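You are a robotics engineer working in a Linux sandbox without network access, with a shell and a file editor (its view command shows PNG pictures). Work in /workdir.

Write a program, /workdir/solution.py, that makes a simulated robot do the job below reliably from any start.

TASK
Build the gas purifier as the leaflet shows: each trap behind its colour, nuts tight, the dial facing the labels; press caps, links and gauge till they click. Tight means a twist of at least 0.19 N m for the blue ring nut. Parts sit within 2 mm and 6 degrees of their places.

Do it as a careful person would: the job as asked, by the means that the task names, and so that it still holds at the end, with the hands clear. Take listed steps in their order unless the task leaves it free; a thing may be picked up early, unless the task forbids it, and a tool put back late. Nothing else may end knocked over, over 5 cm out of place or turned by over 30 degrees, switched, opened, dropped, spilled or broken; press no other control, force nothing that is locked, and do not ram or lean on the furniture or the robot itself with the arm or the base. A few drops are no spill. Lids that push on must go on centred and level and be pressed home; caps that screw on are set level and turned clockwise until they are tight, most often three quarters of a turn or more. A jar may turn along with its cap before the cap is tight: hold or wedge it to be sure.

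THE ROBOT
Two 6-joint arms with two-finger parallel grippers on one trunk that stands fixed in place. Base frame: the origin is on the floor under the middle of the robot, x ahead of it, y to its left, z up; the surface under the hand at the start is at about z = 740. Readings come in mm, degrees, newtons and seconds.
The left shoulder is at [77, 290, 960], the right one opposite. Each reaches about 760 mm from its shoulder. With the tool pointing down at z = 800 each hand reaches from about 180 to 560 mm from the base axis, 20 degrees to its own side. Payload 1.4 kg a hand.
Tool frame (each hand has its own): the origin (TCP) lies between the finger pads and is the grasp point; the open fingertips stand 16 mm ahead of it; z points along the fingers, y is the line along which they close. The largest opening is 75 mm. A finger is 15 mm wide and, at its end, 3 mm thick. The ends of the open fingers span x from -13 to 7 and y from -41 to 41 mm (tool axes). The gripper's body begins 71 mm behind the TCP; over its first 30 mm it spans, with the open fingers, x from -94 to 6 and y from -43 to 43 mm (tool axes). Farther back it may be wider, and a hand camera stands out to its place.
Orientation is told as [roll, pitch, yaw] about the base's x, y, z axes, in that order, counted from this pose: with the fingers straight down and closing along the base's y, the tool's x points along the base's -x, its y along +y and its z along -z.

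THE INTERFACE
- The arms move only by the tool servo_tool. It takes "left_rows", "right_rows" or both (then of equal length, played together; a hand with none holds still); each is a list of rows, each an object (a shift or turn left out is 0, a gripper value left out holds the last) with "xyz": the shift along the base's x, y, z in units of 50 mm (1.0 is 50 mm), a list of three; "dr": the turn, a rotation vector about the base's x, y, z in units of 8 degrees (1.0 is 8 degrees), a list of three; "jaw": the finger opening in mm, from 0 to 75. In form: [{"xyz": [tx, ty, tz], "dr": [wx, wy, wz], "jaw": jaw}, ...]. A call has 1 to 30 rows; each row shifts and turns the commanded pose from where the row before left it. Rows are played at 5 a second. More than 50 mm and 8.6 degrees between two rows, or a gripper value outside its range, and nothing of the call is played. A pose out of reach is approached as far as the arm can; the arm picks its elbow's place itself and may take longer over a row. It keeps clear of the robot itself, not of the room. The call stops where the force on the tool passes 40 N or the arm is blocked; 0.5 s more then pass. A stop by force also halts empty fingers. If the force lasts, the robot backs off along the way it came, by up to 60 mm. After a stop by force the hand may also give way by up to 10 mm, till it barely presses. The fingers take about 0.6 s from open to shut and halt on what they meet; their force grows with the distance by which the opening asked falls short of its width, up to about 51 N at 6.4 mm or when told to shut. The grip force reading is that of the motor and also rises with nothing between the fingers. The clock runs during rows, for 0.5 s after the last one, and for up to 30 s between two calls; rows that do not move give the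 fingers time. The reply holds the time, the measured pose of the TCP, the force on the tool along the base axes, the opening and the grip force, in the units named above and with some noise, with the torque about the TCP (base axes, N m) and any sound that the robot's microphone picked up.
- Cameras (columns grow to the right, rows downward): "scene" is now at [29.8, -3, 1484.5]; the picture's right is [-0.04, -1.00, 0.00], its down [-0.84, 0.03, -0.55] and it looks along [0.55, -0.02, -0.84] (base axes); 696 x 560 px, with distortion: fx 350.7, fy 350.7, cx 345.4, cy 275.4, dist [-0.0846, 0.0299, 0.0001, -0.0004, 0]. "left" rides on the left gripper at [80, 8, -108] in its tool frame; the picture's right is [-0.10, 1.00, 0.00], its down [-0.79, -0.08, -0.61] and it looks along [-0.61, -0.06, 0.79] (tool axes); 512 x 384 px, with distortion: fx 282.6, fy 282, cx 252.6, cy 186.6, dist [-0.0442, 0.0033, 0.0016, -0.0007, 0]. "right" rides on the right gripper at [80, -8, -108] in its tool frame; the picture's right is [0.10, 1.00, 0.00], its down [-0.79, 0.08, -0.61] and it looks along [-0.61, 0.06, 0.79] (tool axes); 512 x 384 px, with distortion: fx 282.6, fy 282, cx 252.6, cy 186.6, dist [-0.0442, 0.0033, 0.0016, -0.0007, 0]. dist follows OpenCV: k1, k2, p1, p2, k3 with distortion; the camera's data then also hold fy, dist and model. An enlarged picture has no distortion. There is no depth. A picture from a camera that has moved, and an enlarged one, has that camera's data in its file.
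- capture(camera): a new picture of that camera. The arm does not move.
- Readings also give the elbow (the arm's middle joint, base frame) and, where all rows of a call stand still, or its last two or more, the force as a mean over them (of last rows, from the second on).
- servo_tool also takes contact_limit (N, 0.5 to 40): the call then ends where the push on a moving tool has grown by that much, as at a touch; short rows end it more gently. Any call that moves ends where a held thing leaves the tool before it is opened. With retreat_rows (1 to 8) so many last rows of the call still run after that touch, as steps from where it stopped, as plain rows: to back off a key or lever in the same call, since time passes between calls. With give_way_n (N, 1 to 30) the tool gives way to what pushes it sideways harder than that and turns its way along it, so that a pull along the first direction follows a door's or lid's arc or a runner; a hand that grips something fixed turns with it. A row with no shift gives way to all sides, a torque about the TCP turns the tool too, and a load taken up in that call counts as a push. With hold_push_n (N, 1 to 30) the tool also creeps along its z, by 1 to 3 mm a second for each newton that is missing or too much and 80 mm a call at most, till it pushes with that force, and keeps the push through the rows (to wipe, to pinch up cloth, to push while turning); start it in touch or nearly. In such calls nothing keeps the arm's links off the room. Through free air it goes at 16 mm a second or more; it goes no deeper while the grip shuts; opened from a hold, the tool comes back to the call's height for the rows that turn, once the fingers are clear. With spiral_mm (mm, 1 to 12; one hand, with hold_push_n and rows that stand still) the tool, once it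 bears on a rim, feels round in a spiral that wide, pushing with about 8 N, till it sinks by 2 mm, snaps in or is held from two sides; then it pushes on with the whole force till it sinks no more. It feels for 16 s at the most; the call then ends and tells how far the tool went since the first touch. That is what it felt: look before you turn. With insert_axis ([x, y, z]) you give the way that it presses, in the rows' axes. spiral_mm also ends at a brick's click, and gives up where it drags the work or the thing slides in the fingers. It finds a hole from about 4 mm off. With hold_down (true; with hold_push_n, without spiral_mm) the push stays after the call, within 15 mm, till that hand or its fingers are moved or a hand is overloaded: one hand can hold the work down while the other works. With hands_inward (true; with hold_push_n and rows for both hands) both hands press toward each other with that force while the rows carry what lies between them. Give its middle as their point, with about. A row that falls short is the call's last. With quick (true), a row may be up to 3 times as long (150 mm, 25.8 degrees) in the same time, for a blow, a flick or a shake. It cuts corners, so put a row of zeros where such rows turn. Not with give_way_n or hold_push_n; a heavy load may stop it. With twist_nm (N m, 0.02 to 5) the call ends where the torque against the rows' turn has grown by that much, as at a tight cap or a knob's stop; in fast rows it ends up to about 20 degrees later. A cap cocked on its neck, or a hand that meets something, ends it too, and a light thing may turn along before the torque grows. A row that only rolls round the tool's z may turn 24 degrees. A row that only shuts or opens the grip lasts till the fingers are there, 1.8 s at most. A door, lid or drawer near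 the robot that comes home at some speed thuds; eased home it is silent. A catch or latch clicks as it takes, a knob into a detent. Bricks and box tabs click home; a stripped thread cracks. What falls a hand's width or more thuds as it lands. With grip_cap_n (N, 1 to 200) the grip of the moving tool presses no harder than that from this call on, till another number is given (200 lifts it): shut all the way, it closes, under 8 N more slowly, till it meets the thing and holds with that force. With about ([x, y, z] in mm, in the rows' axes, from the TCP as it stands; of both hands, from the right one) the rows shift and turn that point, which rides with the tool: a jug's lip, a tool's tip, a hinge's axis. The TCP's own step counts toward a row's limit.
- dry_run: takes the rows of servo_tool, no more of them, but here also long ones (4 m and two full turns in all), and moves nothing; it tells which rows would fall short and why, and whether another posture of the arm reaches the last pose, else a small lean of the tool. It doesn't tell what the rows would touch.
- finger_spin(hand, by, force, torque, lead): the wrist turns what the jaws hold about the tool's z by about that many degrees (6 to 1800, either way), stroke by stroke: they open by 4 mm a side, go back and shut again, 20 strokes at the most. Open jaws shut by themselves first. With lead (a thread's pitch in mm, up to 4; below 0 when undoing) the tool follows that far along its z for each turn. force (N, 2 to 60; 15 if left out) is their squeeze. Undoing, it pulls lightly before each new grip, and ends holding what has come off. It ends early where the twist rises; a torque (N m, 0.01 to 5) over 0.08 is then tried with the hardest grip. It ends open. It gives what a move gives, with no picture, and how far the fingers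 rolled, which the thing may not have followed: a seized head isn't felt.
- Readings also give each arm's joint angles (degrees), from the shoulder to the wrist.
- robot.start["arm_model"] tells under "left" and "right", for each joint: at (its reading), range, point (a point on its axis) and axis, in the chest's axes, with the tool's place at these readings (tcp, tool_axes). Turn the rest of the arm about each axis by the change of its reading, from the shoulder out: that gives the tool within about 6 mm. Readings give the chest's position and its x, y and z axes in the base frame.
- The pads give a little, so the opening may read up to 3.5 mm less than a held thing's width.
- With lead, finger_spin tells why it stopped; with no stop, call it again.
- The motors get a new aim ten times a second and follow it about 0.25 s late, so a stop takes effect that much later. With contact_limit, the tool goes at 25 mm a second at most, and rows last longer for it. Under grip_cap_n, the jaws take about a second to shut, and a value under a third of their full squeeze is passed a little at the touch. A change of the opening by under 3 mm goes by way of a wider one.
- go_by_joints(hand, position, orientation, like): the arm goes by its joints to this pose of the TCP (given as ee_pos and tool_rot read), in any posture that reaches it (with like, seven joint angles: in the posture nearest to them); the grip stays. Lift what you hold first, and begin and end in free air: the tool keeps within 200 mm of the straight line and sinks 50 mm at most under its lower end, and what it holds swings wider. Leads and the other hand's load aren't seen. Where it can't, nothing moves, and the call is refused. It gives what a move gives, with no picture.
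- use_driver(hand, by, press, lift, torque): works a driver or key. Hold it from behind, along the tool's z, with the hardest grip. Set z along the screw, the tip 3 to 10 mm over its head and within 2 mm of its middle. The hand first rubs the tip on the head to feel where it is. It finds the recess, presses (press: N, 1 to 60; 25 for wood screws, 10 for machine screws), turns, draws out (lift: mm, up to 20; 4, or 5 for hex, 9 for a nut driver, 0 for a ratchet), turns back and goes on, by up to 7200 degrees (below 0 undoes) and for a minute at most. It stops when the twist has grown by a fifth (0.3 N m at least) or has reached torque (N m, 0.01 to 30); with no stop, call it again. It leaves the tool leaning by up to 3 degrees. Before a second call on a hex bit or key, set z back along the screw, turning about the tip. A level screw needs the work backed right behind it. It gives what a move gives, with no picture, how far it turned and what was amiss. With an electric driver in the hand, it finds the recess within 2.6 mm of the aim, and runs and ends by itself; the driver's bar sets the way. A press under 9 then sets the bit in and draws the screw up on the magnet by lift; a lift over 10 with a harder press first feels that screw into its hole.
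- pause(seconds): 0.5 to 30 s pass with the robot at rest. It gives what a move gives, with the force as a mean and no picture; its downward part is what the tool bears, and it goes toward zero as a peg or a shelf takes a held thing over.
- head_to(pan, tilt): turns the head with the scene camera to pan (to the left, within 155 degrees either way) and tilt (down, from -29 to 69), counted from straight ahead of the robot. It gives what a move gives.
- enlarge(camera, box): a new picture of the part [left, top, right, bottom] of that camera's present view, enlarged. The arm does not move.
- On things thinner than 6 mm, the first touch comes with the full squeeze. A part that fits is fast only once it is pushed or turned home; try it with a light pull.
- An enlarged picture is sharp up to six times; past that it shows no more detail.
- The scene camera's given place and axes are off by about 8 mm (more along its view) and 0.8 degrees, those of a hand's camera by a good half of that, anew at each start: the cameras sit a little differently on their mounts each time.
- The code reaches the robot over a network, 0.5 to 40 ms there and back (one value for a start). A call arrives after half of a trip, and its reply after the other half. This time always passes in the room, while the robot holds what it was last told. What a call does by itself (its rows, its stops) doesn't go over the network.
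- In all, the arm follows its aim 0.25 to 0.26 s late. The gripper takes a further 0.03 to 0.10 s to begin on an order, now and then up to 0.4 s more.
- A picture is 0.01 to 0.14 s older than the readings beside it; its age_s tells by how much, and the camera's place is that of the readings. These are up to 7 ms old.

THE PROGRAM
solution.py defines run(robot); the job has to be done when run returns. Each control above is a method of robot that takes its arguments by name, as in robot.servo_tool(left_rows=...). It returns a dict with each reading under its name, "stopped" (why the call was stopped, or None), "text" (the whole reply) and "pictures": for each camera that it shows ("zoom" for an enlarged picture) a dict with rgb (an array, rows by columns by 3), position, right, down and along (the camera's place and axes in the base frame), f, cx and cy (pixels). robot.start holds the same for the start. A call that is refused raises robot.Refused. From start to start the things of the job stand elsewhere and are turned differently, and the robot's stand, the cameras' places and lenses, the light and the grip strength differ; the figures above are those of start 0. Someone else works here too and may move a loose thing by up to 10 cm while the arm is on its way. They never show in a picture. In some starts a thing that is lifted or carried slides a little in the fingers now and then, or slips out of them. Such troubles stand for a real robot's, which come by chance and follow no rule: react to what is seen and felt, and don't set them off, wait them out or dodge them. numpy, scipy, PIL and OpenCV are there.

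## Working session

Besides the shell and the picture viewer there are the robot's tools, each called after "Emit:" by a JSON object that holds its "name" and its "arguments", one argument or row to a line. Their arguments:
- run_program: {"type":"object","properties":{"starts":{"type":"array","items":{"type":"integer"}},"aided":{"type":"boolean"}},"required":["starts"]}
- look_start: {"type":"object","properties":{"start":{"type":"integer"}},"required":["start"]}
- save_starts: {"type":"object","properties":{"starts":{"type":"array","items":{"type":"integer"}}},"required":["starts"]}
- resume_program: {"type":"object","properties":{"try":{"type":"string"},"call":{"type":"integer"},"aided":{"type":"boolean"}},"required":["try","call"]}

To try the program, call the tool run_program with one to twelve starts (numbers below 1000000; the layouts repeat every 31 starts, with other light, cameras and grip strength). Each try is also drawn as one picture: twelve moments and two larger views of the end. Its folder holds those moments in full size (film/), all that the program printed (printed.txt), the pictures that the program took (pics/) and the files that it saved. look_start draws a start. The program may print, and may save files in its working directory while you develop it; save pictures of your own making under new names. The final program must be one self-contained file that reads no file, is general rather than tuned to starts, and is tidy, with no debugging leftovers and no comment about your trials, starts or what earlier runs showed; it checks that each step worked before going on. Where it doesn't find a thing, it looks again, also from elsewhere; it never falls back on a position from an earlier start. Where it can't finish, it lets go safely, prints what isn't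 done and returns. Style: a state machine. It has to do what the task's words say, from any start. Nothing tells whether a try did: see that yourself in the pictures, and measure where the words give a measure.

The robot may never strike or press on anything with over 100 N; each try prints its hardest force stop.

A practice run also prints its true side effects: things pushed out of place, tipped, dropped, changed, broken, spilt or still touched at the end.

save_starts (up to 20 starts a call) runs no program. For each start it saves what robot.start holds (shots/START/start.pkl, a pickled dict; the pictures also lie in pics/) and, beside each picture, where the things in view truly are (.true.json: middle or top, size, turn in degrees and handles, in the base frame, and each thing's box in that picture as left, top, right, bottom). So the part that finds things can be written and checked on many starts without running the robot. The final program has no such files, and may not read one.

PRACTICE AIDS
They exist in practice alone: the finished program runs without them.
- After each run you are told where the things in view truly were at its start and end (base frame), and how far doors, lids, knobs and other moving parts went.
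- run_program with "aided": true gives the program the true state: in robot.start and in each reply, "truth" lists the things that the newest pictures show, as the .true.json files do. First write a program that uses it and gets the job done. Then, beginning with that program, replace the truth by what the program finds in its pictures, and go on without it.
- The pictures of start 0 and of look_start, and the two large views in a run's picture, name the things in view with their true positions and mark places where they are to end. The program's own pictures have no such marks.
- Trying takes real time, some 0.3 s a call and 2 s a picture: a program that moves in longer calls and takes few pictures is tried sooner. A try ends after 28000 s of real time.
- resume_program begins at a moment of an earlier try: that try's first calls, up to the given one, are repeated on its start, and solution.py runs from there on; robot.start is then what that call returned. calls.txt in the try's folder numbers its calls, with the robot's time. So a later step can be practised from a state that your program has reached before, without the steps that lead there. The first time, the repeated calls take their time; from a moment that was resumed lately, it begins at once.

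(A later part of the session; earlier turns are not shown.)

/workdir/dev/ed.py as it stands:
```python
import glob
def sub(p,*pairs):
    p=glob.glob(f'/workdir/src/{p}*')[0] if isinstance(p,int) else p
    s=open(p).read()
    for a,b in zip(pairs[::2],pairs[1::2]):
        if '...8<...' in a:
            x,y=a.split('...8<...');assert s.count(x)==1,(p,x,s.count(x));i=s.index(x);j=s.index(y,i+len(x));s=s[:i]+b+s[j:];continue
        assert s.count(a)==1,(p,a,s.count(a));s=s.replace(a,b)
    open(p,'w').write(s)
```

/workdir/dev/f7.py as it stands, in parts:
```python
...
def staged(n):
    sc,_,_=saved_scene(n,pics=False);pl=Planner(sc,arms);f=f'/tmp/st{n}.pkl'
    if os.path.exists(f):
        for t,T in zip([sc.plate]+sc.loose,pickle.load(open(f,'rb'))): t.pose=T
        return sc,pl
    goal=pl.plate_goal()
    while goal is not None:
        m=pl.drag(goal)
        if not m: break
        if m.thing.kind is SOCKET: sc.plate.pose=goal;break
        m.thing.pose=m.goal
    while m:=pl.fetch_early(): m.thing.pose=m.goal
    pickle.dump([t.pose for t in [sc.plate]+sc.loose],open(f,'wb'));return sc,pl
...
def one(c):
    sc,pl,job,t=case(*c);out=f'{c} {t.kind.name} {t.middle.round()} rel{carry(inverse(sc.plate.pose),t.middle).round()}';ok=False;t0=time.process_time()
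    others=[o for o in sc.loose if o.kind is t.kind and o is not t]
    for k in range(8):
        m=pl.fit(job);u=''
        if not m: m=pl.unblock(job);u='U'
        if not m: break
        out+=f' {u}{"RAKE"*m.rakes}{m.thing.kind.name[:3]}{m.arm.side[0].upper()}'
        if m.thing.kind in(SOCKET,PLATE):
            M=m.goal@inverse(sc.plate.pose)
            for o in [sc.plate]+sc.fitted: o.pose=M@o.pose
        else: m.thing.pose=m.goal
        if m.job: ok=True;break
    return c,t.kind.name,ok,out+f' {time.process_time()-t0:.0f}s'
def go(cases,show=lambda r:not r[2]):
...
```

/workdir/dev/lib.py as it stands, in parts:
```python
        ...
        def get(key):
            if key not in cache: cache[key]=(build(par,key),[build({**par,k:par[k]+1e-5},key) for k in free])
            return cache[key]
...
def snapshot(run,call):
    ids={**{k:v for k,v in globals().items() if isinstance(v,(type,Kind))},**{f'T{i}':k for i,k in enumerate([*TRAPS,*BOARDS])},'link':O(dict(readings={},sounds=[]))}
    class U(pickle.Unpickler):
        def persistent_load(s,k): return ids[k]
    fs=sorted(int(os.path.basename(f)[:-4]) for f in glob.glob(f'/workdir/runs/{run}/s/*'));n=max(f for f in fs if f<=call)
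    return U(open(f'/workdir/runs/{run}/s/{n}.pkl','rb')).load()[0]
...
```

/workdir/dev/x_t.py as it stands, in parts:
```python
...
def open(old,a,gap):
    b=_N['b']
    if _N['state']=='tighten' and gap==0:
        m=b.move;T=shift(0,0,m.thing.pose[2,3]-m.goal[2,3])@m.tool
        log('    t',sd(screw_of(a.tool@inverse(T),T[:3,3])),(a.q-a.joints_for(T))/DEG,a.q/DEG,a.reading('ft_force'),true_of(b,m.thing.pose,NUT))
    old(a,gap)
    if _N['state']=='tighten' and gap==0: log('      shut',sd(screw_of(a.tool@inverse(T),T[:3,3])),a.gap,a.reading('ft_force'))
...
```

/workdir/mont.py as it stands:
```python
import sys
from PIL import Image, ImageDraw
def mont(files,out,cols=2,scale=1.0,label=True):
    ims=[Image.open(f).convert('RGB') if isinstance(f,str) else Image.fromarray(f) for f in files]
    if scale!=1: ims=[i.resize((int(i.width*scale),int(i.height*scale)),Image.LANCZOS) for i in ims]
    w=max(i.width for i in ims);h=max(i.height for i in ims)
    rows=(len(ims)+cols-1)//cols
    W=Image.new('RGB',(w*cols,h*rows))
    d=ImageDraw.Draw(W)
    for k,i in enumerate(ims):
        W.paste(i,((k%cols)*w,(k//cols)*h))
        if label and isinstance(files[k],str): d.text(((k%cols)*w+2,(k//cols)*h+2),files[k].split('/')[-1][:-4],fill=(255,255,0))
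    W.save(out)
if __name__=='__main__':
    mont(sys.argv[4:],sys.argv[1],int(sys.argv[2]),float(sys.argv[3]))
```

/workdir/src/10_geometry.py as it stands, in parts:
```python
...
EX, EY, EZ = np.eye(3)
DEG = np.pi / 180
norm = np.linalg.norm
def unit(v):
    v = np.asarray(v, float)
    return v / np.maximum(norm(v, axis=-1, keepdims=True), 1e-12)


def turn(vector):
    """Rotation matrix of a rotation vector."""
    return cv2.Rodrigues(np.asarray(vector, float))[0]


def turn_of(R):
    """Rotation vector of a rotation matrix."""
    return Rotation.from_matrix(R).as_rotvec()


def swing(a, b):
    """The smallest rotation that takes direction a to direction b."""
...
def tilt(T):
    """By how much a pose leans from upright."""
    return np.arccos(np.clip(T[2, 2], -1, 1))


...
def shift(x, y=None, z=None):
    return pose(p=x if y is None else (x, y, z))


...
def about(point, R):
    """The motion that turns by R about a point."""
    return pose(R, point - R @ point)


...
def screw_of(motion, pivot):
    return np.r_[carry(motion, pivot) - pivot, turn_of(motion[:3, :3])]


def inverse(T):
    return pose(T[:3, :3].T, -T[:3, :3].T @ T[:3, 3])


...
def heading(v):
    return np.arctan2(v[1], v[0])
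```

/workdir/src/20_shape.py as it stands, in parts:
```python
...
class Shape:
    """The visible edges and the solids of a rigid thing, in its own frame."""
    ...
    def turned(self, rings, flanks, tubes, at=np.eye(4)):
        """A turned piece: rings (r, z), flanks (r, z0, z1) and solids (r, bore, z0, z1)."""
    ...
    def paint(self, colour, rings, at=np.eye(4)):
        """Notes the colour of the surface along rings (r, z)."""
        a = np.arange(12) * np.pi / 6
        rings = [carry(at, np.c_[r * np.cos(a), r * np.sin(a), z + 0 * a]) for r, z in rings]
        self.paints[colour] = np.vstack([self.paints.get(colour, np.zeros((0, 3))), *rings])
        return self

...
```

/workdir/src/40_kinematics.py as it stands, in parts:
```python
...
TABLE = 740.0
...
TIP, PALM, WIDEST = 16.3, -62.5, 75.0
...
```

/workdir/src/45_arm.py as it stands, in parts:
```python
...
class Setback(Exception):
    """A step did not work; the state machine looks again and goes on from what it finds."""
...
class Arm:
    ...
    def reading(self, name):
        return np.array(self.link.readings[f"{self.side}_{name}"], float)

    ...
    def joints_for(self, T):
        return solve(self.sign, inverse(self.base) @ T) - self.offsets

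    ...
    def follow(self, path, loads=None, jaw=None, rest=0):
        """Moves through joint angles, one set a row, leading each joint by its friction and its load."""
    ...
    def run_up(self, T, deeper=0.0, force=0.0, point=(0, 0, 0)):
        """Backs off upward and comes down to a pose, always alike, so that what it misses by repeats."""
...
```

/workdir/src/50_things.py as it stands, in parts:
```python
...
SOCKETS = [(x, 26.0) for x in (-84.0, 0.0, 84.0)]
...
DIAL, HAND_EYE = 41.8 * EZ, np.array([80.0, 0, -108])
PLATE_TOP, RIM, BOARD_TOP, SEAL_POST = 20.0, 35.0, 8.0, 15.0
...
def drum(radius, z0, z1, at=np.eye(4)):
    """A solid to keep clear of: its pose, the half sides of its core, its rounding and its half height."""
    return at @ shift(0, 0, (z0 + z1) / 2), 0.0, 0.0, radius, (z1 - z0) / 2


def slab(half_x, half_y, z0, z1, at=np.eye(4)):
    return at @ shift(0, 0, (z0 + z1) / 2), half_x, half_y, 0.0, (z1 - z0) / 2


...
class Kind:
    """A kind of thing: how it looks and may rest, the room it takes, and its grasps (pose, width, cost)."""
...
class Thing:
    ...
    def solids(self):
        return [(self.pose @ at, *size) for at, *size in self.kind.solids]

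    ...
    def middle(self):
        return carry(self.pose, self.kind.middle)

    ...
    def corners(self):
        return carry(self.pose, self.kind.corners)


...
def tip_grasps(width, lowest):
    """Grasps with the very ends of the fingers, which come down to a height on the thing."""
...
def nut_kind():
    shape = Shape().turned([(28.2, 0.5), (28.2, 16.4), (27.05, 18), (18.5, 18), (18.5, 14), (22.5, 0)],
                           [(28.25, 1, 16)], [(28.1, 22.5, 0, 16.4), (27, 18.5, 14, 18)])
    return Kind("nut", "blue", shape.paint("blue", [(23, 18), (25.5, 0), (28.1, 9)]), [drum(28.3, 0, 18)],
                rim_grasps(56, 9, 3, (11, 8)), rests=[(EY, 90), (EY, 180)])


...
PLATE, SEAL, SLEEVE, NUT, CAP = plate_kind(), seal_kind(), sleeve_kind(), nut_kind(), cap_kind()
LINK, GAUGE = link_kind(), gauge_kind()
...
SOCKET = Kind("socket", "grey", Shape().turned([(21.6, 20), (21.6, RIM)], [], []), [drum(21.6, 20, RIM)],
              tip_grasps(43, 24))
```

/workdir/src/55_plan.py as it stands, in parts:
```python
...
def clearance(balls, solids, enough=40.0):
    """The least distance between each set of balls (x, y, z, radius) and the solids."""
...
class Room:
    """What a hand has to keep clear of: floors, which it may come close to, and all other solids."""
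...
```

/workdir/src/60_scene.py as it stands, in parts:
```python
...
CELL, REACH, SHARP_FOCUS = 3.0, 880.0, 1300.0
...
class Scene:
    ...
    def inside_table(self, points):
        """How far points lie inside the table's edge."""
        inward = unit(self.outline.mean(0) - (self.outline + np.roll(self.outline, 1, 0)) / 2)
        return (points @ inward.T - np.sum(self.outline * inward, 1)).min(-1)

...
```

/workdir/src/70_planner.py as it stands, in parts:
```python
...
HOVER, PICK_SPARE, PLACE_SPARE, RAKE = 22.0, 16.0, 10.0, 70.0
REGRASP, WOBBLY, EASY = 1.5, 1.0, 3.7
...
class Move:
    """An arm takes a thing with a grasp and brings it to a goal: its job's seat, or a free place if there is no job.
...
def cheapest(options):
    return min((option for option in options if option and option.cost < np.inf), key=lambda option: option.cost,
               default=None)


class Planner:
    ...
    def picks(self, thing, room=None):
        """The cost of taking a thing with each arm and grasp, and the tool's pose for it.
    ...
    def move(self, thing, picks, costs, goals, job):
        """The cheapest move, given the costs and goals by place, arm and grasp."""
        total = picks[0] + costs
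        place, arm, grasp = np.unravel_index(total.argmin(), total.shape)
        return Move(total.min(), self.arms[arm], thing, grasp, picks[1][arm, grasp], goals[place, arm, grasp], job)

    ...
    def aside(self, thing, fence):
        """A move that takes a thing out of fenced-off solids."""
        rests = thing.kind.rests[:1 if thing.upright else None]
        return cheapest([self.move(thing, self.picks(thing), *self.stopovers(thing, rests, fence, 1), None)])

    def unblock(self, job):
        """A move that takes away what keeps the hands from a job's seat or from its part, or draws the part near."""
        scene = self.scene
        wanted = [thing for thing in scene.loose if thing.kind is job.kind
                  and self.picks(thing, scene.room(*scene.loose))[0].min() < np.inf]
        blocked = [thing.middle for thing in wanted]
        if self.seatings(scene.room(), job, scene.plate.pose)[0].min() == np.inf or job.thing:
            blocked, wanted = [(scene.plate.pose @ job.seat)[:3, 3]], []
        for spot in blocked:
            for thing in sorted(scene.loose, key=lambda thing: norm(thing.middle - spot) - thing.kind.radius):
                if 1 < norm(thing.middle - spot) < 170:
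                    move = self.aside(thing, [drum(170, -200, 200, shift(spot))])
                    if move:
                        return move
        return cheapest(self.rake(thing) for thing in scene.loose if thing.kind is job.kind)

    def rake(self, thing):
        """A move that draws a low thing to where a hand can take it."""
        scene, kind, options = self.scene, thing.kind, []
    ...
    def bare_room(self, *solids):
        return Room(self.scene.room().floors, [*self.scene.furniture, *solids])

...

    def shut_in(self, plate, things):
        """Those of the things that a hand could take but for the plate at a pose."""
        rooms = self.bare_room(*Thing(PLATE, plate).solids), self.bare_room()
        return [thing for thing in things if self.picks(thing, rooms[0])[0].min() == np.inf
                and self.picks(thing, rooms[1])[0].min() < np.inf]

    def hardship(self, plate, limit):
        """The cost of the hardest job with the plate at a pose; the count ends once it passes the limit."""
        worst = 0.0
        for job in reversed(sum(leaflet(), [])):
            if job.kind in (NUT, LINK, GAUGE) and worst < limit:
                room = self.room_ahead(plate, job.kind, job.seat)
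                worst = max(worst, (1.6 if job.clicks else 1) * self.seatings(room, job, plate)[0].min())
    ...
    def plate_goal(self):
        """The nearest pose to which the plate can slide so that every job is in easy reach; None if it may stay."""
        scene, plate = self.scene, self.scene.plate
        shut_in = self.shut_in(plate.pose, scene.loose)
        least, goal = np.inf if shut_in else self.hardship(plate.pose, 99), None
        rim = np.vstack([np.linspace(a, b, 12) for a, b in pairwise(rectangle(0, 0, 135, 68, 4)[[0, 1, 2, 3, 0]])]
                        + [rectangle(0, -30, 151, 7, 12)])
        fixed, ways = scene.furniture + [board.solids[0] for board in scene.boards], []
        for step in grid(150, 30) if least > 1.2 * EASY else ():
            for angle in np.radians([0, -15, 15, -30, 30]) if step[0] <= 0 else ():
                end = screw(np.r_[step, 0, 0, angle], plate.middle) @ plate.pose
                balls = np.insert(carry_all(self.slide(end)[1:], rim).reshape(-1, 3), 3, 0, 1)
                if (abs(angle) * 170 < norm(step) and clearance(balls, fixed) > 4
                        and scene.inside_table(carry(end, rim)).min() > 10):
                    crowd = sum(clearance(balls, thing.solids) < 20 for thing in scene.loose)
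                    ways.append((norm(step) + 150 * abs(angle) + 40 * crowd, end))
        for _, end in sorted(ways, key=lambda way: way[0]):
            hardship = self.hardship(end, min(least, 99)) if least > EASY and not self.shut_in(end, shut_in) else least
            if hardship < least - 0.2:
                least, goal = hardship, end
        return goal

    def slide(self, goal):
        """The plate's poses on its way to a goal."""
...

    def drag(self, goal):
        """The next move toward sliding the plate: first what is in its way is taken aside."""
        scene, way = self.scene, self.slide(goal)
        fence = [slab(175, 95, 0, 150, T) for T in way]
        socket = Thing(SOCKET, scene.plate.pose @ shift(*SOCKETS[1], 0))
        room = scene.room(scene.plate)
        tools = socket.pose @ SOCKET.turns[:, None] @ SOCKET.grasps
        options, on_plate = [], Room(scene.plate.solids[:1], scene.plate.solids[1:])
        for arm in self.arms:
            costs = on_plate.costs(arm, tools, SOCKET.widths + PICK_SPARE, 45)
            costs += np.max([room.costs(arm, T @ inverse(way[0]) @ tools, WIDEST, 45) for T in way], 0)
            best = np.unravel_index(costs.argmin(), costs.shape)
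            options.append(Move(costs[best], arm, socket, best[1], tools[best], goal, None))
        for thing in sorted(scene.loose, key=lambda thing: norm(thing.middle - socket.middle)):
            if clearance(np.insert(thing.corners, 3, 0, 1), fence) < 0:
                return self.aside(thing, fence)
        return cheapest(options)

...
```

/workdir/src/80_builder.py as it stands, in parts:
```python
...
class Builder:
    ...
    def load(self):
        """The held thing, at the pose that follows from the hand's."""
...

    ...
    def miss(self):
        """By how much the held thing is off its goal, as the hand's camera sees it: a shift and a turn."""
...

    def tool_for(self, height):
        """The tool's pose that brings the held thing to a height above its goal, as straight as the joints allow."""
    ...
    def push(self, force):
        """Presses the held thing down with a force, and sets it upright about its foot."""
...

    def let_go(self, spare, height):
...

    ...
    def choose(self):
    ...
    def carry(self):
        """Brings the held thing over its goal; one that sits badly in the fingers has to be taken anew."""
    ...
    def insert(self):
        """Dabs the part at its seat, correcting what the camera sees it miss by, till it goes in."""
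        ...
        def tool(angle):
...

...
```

```bash
cd /workdir; cp -r src /tmp/src_bak_0510; for b in 039 041 044; do cat runs/${b}_*/log.txt | grep -c 'SETBACK.*seal sits badly'; done; cat > /tmp/e.py <<'E'
from ed import sub
sub(80,'''        """Measures how the held thing sits in the fingers; anew, it may have slid down, and the gauge rolled."""
''','''        """Measures how the held thing sits in the fingers; anew, it may have slid down, or rolled on its rim."""
''','''            guesses = [(thing.pose @ about(DIAL, turn(roll * EY)), (2.5, 0.5, 2.5), (4, 4, 1.5), roll ** 2 / 3)
                       for roll in np.radians(range(-24, 25, 6) if thing.kind is GAUGE else [0])]
''','''            rolls = range(-24, 25, 6) if thing.kind is GAUGE and self.move.arm.gap > 30 else [0]
            guesses = [(thing.pose @ about(DIAL, turn(roll * DEG * EY)), (2.5, 0.5, 2.5), (4, 4, 1.5),
                        0.012 * np.sqrt(abs(roll))) for roll in rolls]
''','''        for deeper in (9, 12, 16):
            arm.run_up(self.tool_for(7), deeper)
            self.miss()
''','''        for deeper in (9, 12, 16):
            if arm.reading("ft_force")[2] < 8:
                arm.run_up(self.tool_for(7), deeper)
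                self.miss()
''','''    def push(self, force):
...8<...        arm.follow(path''','''    def push(self, force, axis):
        """Presses the held thing down with a force, and turns it about its foot to stand along an axis."""
        arm, T = self.move.arm, self.load.pose
        path = [arm.joints_for(shift(0, 0, -1) @ about(carry(T, 5 * EZ), swing(T[:3, 2], axis)) @ arm.tool)] * 3
''','''        for force in (3, 5, 7, 9, 11, 13, 15, 17):
            self.push(force)
''','''        """Presses ever harder till the part clicks; one that jams is rocked a little."""
        for i, force in enumerate((3, 5, 7, 9, 10, 11, 12, 13, 15, 17)):
            self.push(force, EZ + (i > 2) * 2 * DEG * turn(2.4 * i * EZ) @ EX)
''','''            if not seen or tilt(T @ self.grip) > 4 * DEG or free < (0.5 if job.kind is SEAL else -2):
''','''            askew = inverse(move.goal) @ T @ self.grip
            askew = tilt(askew) if job.kind.round else norm(turn_of(askew[:3, :3]))
            if not seen or askew > 4.5 * DEG or free < (0.5 if job.kind is SEAL else -2):
''',
'''        if kind is SOCKET:
''','''        if kind in HANDLES:
''','''        if thing.kind is SOCKET:
''','''        if thing.kind in HANDLES:
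''','''"""Drags the plate by a socket."""''','''"""Drags the plate by its middle socket, or by the tight nut on it."""''',
'''        self.let_go(PICK_SPARE, 45)
        self.plate_goal = None
''','''        self.let_go(PLACE_SPARE + 2, 110 if self.scene.fitted else 45)
        self.plate_goal = None
        for job in sum(self.steps, []):
            job.done = job.done and not (job.kind is NUT and job.seat[0, 3] == 0)
''',
'''        if not move:
            raise Setback(f"no hand can get at the {jobs[0].kind.name}")
''','''        if not move:
            self.prepared, self.plate_goal = False, None
            raise Setback(f"no hand can get at the {jobs[0].kind.name}")
''','''        """Before the build: slides the plate into easy reach, and brings out parts that would get shut in."""
''','''        """Slides the plate into easy reach and off parts that it shuts in, and brings out those that it would."""
''',
'''        height = 40 + max(thing.corners[:, 2].max() - move.tool[2, 3] - 10, 0)
        arm.open(kind.widths[move.grasp] + PICK_SPARE)
''','''        height = 40 + max(thing.corners[:, 2].max() - move.tool[2, 3] - 10, 0)
        height, spare = (110, PLACE_SPARE + 2) if kind in HANDLES and scene.fitted else (height, PICK_SPARE)
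        arm.open(kind.widths[move.grasp] + spare)
''')
sub(50,'''SOCKET = Kind("socket"...8<...
              tip_grasps(43, 24))''','''SOCKET = Kind("socket", "grey", Shape().turned([(21.6, 20), (21.6, RIM)], [], []), [drum(21.6, 20, RIM)],''',
'''              tip_grasps(43, 24))
''','''              tip_grasps(43, 24))
TIGHT_NUT = nut_kind()
HANDLES = SOCKET, TIGHT_NUT
''')
E
PYTHONPATH=dev python3 /tmp/e.py; cat dev/f5.py | head -30
```

```text
1
12
12
from lib import *
from f1 import arms,pitch_of
for n in [int(a) for a in sys.argv[1:]] or (0,2,5,7,9,10,11,17,22,25,27,28):
    sc,_,_=saved_scene(n,pics=False);pl=Planner(sc,arms);P=sc.plate.pose;o=f'{n} {P[:2,3].round()} {heading(P[:,0])/DEG:.0f}:'
    for job in sum(leaflet(),[]):
        if job.kind in(SLEEVE,CAP,LINK,GAUGE):
            c,g=pl.seatings(pl.room_ahead(P,job.kind,job.seat),job,P);a,k=np.unravel_index(c.argmin(),c.shape);o+=f' {job.kind.name[0]}{"LR"[a]}{pitch_of(g[a,k]@job.kind.grasps[k]):.0f}:{c.min():.1f}'
    print(o)
```

```bash
cd /workdir; cat > /tmp/e.py <<'E'
from ed import sub
sub(50,'''TIGHT_NUT = nut_kind()
HANDLES = SOCKET, TIGHT_NUT
''','''FITTED_NUT = nut_kind()
HANDLES = SOCKET, FITTED_NUT
''')
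sub(80,'''"""Drags the plate by its middle socket, or by the tight nut on it."""''','''"""Drags the plate by its middle socket, or by the nut on it, which is then tightened once more."""''')
sub(70,'''        return cheapest(self.rake(thing) for thing in scene.loose if thing.kind is job.kind)

    def rake(self, thing):
...8<...        hands = [leaning_hand''','''        return cheapest(self.rake(thing, scene.room(thing), scene.room(*scene.loose), range(-150, 181, 30))
                        for thing in scene.loose if thing.kind is job.kind and self.picks(thing)[0].min() == np.inf)

    def rake(self, thing, room, fixed, bearings):
        """A move that draws a low thing past what is fixed, at one of some bearings from the way to an arm."""
        kind, options = thing.kind, []
        for arm, bearing in product(self.arms, np.radians(bearings)) if thing.middle[2] < TABLE + 40 else ():
            way = turn(bearing * EZ) @ unit((arm.root - thing.middle) * (1, 1, 0))
            cores = carry(thing.pose, kind.core) + np.linspace(0, RAKE, 6)[:, None, None] * way
            free = clearance(np.insert(cores, 3, 0, 2), fixed.solids, kind.middle[2])
            near = norm(thing.middle - arm.root) < REACH
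            if near and free.min() > free[0] - 3 and self.scene.inside_table(cores[-1]).min() > 40:
                options.append(self.raking(room, arm, thing, way, abs(bearing)))
        return cheapest(options)

    def raking(self, room, arm, thing, way, cost):
        """A move that draws a thing in a direction, with the shut fingers as far behind its middle as they get."""
        goal = shift(RAKE * way) @ thing.pose
''',
'''    def shut_in(self, plate, things):
...8<...    def hardship''','''    def shut_in(self, plate, things):
        """Those of the things that a hand could take, or else rake, but for the plate at a pose and all on it."""
        scene, bare = self.scene, self.bare_room()
        built = self.bare_room(*(solid for part in [scene.plate, *scene.fitted]
                                 for solid in Thing(part.kind, plate @ inverse(scene.plate.pose) @ part.pose).solids))

        def access(thing, room):
            return 2 if self.picks(thing, room)[0].min() < np.inf else bool(self.rake(thing, room, room, [0]))

        return [thing for thing in things if (now := access(thing, built)) < 2 and now < access(thing, bare)]

''',
'''            hardship = self.hardship(end, min(least, 99)) if least > EASY and not self.shut_in(end, shut_in) else least
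            if hardship < least - 0.2:
                least, goal = hardship, end
''','''            if least > EASY and not self.shut_in(end, shut_in) and self.haul(end):
                hardship = self.hardship(end, min(least, 99))
                if hardship < least - 0.2:
                    least, goal = hardship, end
''',
'''    def drag(self, goal):
...8<...    def fetch_early''','''    def haul(self, goal):
        """The move that slides the plate to a goal by its middle socket, or by the nut on that."""
        scene, plate = self.scene, self.scene.plate
        handle = Thing(SOCKET, plate.pose @ shift(*SOCKETS[1], 0))
        for thing in scene.fitted:
            if thing.kind is NUT and norm(thing.middle - handle.middle) < 30:
                handle = Thing(FITTED_NUT, thing.pose)
        on_plate = Room(plate.solids[:1], sum((thing.solids for thing in scene.fitted), plate.solids[1:]))
        room, kind = scene.room(plate, *scene.fitted), handle.kind
        tools, options = handle.pose @ kind.turns[:, None] @ kind.grasps, []
        for arm in self.arms:
            costs = on_plate.costs(arm, tools, kind.widths + (PLACE_SPARE if scene.fitted else PICK_SPARE), 45)
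            able = costs < np.inf
            costs[able] += np.max([room.costs(arm, T @ inverse(plate.pose) @ tools[able], WIDEST, 45)
                                   for T in self.slide(goal)], 0)
            best = np.unravel_index(costs.argmin(), costs.shape)
            options.append(Move(costs[best], arm, handle, best[1], tools[best], goal, None))
        return cheapest(options)

    def drag(self, goal):
        """The next move toward sliding the plate: first what is in its way is taken aside."""
        fence = [slab(175, 95, 0, 150, T) for T in self.slide(goal)]
        for thing in sorted(self.scene.loose, key=lambda thing: norm(thing.middle - self.scene.plate.middle)):
            move = clearance(np.insert(thing.corners, 3, 0, 1), fence) < 0 and self.aside(thing, fence)
            if move:
                return move
        return self.haul(goal)

''')
sub('/workdir/dev/f7.py',"        if not m: break\n        out+=","        if not m and goal is None: goal=pl.plate_goal()\n        if goal is not None: m=pl.drag(goal);u='D'\n        if not m: break\n        out+=",
"    others=","    goal=None;others=","in(SOCKET,PLATE):\n","in HANDLES:\n            out+=str(screw_of(goal@inverse(sc.plate.pose),sc.plate.middle)[[0,1,5]]);goal=None\n","range(8)","range(12)")
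E
PYTHONPATH=dev python3 /tmp/e.py; cd dev; cat > /tmp/t.py <<'E'
import sys;sys.path.insert(0,'/workdir/dev')
from f7 import *
go([r[0] for r in pickle.load(open('/tmp/f7.pkl','rb')) if not r[2]],lambda r:1)
E
time timeout 570 python3 /tmp/t.py
```

```text
True (4, 11, 0) nut [654.   3. 749.] rel[  6. 137.   9.] DcapR DnutR[-60.   0.   0.] nutL 17s
True (4, 14, 0) cap [612.  31. 746.] rel[-27.  97.   6.] DnutR[-60.   0.   0.] capL capL capL 13s
True (4, 17, 0) gauge [ 621. -118.  752.] rel[123.  93.  12.] URAKEgauR DnutR[-60.  30.   0.] URAKEgauR gauR gauR gauL 16s
True (8, 5, 0) orange trap [527. 104. 777.] rel[-57. -14.  37.] DsocL[ 0. 30.  0.] oraL oraL oraL 5s
True (14, 14, 0) cap [598.  36. 746.] rel[21. 95.  6.] DlinR DnutL[-30.   0.   0.] capR capR capL 21s
True (16, 16, 0) link [650. -23. 746.] rel[ 60. 101.   6.] DgauR DnutR[-90.  -0.   0.] URAKElinR linR linL linL 30s
True (16, 17, 0) gauge [646.  -3. 755.] rel[40. 98. 15.] DnutL[-30.  30.   0.] gauR gauL 13s
False (18, 8, 0) sleeve [751.  -5. 759.] rel[ 39. 212.  19.] DsocL[-60.  -0.   0.] URAKEsleL URAKEsleR 14s
True (20, 14, 0) cap [612. -53. 746.] rel[  3. 103.   6.] DlinR DnutR[-60.     0.     0.26] capL capL 16s
False (24, 5, 0) black trap [561.  36. 777.] rel[-25. -16.  37.] URAKEblaR URAKEblaR URAKEblaR URAKEblaR URAKEblaR URAKEblaR URAKEblaR URAKEblaR URAKEblaR URAKEblaR URAKEblaR URAKEblaR 3s
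True (29, 17, 0) gauge [689.   1. 756.] rel[226. -13.  16.] URAKEgauR gauL gauR 6s
nut 0 / 1; cap 0 / 3; gauge 0 / 3; orange trap 0 / 1; link 0 / 1; sleeve 1 / 1; black trap 1 / 1; 
real	1m19.445s
user	2m31.948s
sys	0m1.307s
```

```bash
cd /workdir; cat > /tmp/e.py <<'E'
from ed import sub
sub(70,'''            near = norm(thing.middle - arm.root) < REACH
            if near and free.min() > free[0] - 3 and self.scene.inside_table(cores[-1]).min() > 40:
                options.append(self.raking(room, arm, thing, way, abs(bearing)))
''','''            distance = norm(thing.middle - arm.root)
            if distance < REACH and free.min() > free[0] - 3 and self.scene.inside_table(cores[-1]).min() > 40:
                options.append(self.raking(room, arm, thing, way, abs(bearing) + distance / 25))
''')
E
PYTHONPATH=dev python3 /tmp/e.py; cat > /tmp/t.py <<'E'
import sys;sys.path.insert(0,'/workdir/dev')
from lib import *
import time
b=snapshot('044_start179',1630);s=b.scene;p=b.planner
for i in range(14):
    t0=time.time()
    try: st=b.choose()
    except Setback as e: print(e);continue
    m=b.move;print(st,m.thing.kind.name,m.arm.side,m.rakes,m.grasp,m.thing.middle.round(),m.goal[:3,3].round(),heading(m.goal[:,0])/DEG,round(m.cost,1),round(time.time()-t0))
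    if m.thing.kind in HANDLES:
        M=m.goal@inverse(s.plate.pose);b.plate_goal=None;b.prepared=True
        for o in [s.plate]+s.fitted: o.pose=M@o.pose
    else: m.thing.pose=m.goal
    if m.job: break
E
time python3 /tmp/t.py
```

```text
no hand can get at the link
State.APPROACH nut left False 17 [561.  54. 777.] [551. 108. 740.] -156.22480677654303 6.5 5
State.APPROACH link right True 0 [700.  41. 746.] [637. -12. 750.] 175.86436253446442 46.4 6
State.APPROACH link right True 0 [638.   8. 746.] [600. -71. 750.] 175.86436253446442 25.6 5
State.APPROACH link right False 0 [601. -52. 746.] [ 420. -240.  750.] 1.442123669906294e-31 19.3 2
State.APPROACH link right False 2 [ 420. -260.  746.] [ 507. -399.  744.] -179.6485623357593 14.7 2
State.APPROACH link right False 15 [ 507. -379.  748.] [420. 240. 740.] -45.000000000000014 12.0 2
State.APPROACH link left False 90 [420. 240. 760.] [500. 118. 762.] 23.775193223456853 2.7 0
real	0m29.484s
user	0m29.114s
sys	0m0.360s
```

```bash
cd /workdir && cat mk && wc -l src/*.py && awk 'length>120' src/*.py | head && cat dev/hook.py | head -120 && nproc
```

```text
#!/bin/sh
# mk [extra python line]: dev build; "mk final": clean build
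cd /workdir; if [ "$1" = final ]; then cat src/[0-9]*.py > solution.py; else (cat src/[0-9]*.py dev/hook.py; echo "$1") > solution.py; fi; python3 -m py_compile solution.py
    97 src/10_geometry.py
   112 src/20_shape.py
   254 src/30_view.py
   128 src/40_kinematics.py
   332 src/45_arm.py
   284 src/50_things.py
    55 src/55_plan.py
   446 src/60_scene.py
   354 src/70_planner.py
   630 src/80_builder.py
  2692 total


# ======== development hooks (not part of the final program)
import pickle,time,traceback,resource,sys,os
np.set_printoptions(precision=1,suppress=True,linewidth=200)
_f=open('log.txt','w');_N=dict(calls=0,pic=0,state='',fit=None,sight=None)
def log(*a): print(*[f'{x:.2f}' if isinstance(x,(float,np.floating)) else x for x in a],file=_f,flush=True)
def sd(d): return f'{d[:3]}{d[3:]/DEG}'
def pitch_of(T): return int(round(np.arccos(np.clip(-T[2,2],-1,1))/DEG))
def tilt_of(T): return int(round(np.arccos(np.clip(T[2,2],-1,1))/DEG))
def shot(v,pts,tag,k=1.5):
    im=cv2.resize(v.rgb,None,fx=k,fy=k,interpolation=cv2.INTER_CUBIC)
    for u,w in np.clip((v.project(pts)+.5)*k-.5,-99,9999): cv2.circle(im,(int(u*16),int(w*16)),9,(255,255,0),-1,cv2.LINE_AA,4)
    _N['pic']+=1;os.makedirs('v',exist_ok=True);cv2.imwrite(f'v/{_N["pic"]:03d}_{_N["state"]}_{tag}.jpg',im[...,::-1],[1,85]);return f'#{_N["pic"]}'
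def patch(cls):
    def deco(fn):
        old=getattr(cls,fn.__name__);setattr(cls,fn.__name__,lambda *a,**k:fn(old,*a,**k))
    return deco
@patch(Link)
def call(old,s,name,**k):
    _N['calls']+=1;r=old(s,name,**k)
    for l in r['text'].splitlines():
        if l.startswith('heard'): log('  !',l)
    if r['stopped']: log('  ! STOP',r['stopped'])
    for l in r['text'].splitlines():
        if 'out of reach' in l: log('  ! REACH',l[:300])
    for a in('left','right'):
        F=norm(r.get(a+'_ft_force',[0]))
        if F>16 and name=='servo_tool' and a+'_rows' in k and _N['state'] not in('press','slide'): log('  ! force',a,r[a+'_ft_force'])
    return r
_seek=seek
def keep(v,b,T,who):
    t=b.move.thing;os.makedirs('d',exist_ok=True);pickle.dump(dict(png=cv2.imencode('.png',v.rgb)[1],f=v.f,centre=v.centre,pose=v.pose,kind=t.kind.name,T=T,tool=b.move.arm.tool,gap=b.move.arm.gap,who=who),open(f'd/{_N["pic"]+1:03d}.pkl','wb'))
def seek(sightings,pivot,prior,count=3):
    f=_seek(sightings,pivot,prior,count);who=sys._getframe(1).f_code.co_name;v,P,_=sightings[0];P=carry(f.motion,P)
    if who in('follow_plate','support'): return f
    if who=='locate': who=sys._getframe(2).f_code.co_name
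    if who=='see_load': _N['sight'].append((f,v));return f
    if who=='absorb' and sys._getframe(3).f_code.co_name=='find_goal' and f.score>.4: _N['fit']+=f' fix{f.score:.2f}/{f.count}';return f
    if who in('approach','check'): keep(v,_N['b'],f.motion@_N['b'].move.thing.pose,who)
    log('  ',f'{shot(v,P,who)} {who} {f.score:.2f}/{f.count} {sd(screw_of(f.motion,pivot))}')
    return f
@patch(Builder)
def see_load(old,b,anew=False):
    first=anew
    _N['sight']=[];g=b.grip;r=old(b,first);f,v=max(_N['sight'],key=lambda s:s[0].score*s[0].count)
    if first: keep(v,b,b.load.pose,'see_load')
    _N['fit']=f'{shot(v,visible_edges(v,[b.load.body])[0],"load")} {f.score:.2f}/{f.count}'
    if first: log('   see_load',_N['fit'],sd(screw_of(b.grip@inverse(g),9*EZ)),true_of(b,b.load.pose,b.load.kind))
    return r
@patch(Scene)
def find_flange(old,s,v,t):
    T=t.pose;old(s,v,t)
    if T is not t.pose: log('   FLIPPED',shot(v,visible_edges(v,[t.body])[0],'flip'))
def true_of(b,T,kind):
    c=carry(T,kind.middle);tr=b.link.readings.get('truth',[]);ts=[t for t in tr if all(w in t['name'] for w in kind.name.split()) and ('cap' in t['name'])==(kind is CAP)];p=[t for t in tr if 'plate' in t['name']]
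    if not ts or not p: return ''
    M=b.scene.plate.pose@inverse(pose(turn(EZ*p[0]['yaw']*DEG),p[0]['centre'][:2]+[740]));t=min(ts,key=lambda t:norm(carry(M,t['centre'])-c));return f'true{carry(M,t["centre"])-c}{t["tilt"]}'
@patch(Builder)
def miss(old,b):
    d=old(b);log('   miss',sd(d),_N['fit'],'F',b.move.arm.reading('ft_force'),true_of(b,b.load.pose,b.load.kind));return d
@patch(Arm)
def play(old,a,*x,**k):
    old(a,*x,**k);b=_N.get('b')
    if VERBOSE and _N['state']=='grasp': m=b.move;log('    g',sd(screw_of(inverse(m.tool)@a.tool,np.zeros(3))),a.gap,a.reading('ft_force'),true_of(b,a.tool@inverse(m.thing.kind.grasps[m.grasp]),m.thing.kind))
@patch(Builder)
def note(old,b,state,e): log('SETBACK',state.name,str(e)[:75]+f' gap{b.move.arm.gap if b.move else 0}' if isinstance(e,Setback) else 'CRASH '+traceback.format_exc()[-700:]);return old(b,state,e)
@patch(Scene)
def update(old,s,screens):
    was=list(s.loose);P=s.plate.pose;old(s,screens);d=screw_of(s.plate.pose@inverse(P),s.plate.middle)
    ch=[f'-{t.kind.name}({t.merit:.2f})' for t in was if t not in s.loose]+[f'+{t.kind.name}{t.middle.round()}/{tilt_of(t.pose)}({t.merit:.2f})' for t in s.loose if t not in was]
    log('   plate',s.plate.merit,sd(d) if norm(d[:3])>1 or abs(d[5])>.01 else '',*ch,'MISSING'*bool(s.missing()),*[k.name for k in s.missing()],shot(s.view,visible_edges(s.view,s.landmarks())[0],'head',1))
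@patch(Scene)
def reconsider(old,s,v,t):
    a=f'{t.middle}/{tilt_of(t.pose)}({t.merit:.2f})';old(s,v,t);log('   reconsider',a,f'{t.middle}/{tilt_of(t.pose)}({t.merit:.2f})',shot(v,visible_edges(v,[t.body])[0],'recon'))
def _ids(link): return {**{k:v for k,v in globals().items() if isinstance(v,(type,Kind))},**{f'T{i}':k for i,k in enumerate([*TRAPS,*BOARDS])},'link':link}
def save(b):
    ids={id(v):k for k,v in _ids(b.link).items()};v,b.scene.view=b.scene.view,None;os.makedirs('s',exist_ok=True)
    for k in('tensor','field','colours'): b.scene.head.__dict__.pop(k,0)
    class P(pickle.Pickler):
        def persistent_id(s,o): return ids.get(id(o))
    with open(f's/{_N["calls"]}.pkl','wb') as f: P(f).dump((b,_N['state']))
    b.scene.view=v
def restore(path,link):
    ids=_ids(link)
    class U(pickle.Unpickler):
        def persistent_load(s,k): return ids[k]
    return U(open(path,'rb')).load()
def _wrap(name):
    old=getattr(Builder,name)
    def new(b):
        _N['state']=name;_N['b']=b;log(name.upper(),f'c{_N["calls"]} t{b.link.readings["time"]:.0f}')
        if name in('look','carry'): save(b)
        if name=='choose' and STOP(b): return State.END
        r=old(b);m=b.move
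        if name=='choose' and r in(State.APPROACH,State.CARRY,State.TIGHTEN): log('MOVE',m.thing.kind.name,m.arm.side,f'cost{m.cost:.1f} g{m.grasp}',m.thing.middle.round(),f'p{pitch_of(m.tool)}>{pitch_of(m.goal@m.thing.kind.grasps[m.grasp])}','seat' if m.job else 'table',m.goal[:3,3].round(),f'stroke{m.stroke/DEG:.0f}'*bool(m.stroke))
        if name=='grasp': log('   gap',m.arm.gap)
        if name=='tighten': log('   turned',m.job.turned/DEG,true_of(b,m.thing.pose,NUT))
        if name=='calibrate': log('  ',*[a.offsets/DEG for a in b.arms])
        return r
    setattr(Builder,name,new)
for _s in State:
    if _s is not State.END: _wrap(_s.name.lower())
STOP=lambda b:False
RESUME=None;VERBOSE=0
def run(robot):
    cv2.setNumThreads(1)
    try:
        if RESUME:
            robot.start['pictures']={c:robot.capture(camera=c)['pictures'][c] for c in('left','right','scene')}
            b,st=restore(RESUME,Link(robot));_N['calls']=int(RESUME.split('/')[-1][:-4])+3;b.run(State[st.upper()])
        else: Builder(robot).run()
    except Exception: log('CRASH',traceback.format_exc()[-900:])
    log('END cpu',time.process_time(),'MB',resource.getrusage(0).ru_maxrss//1024)
2
```

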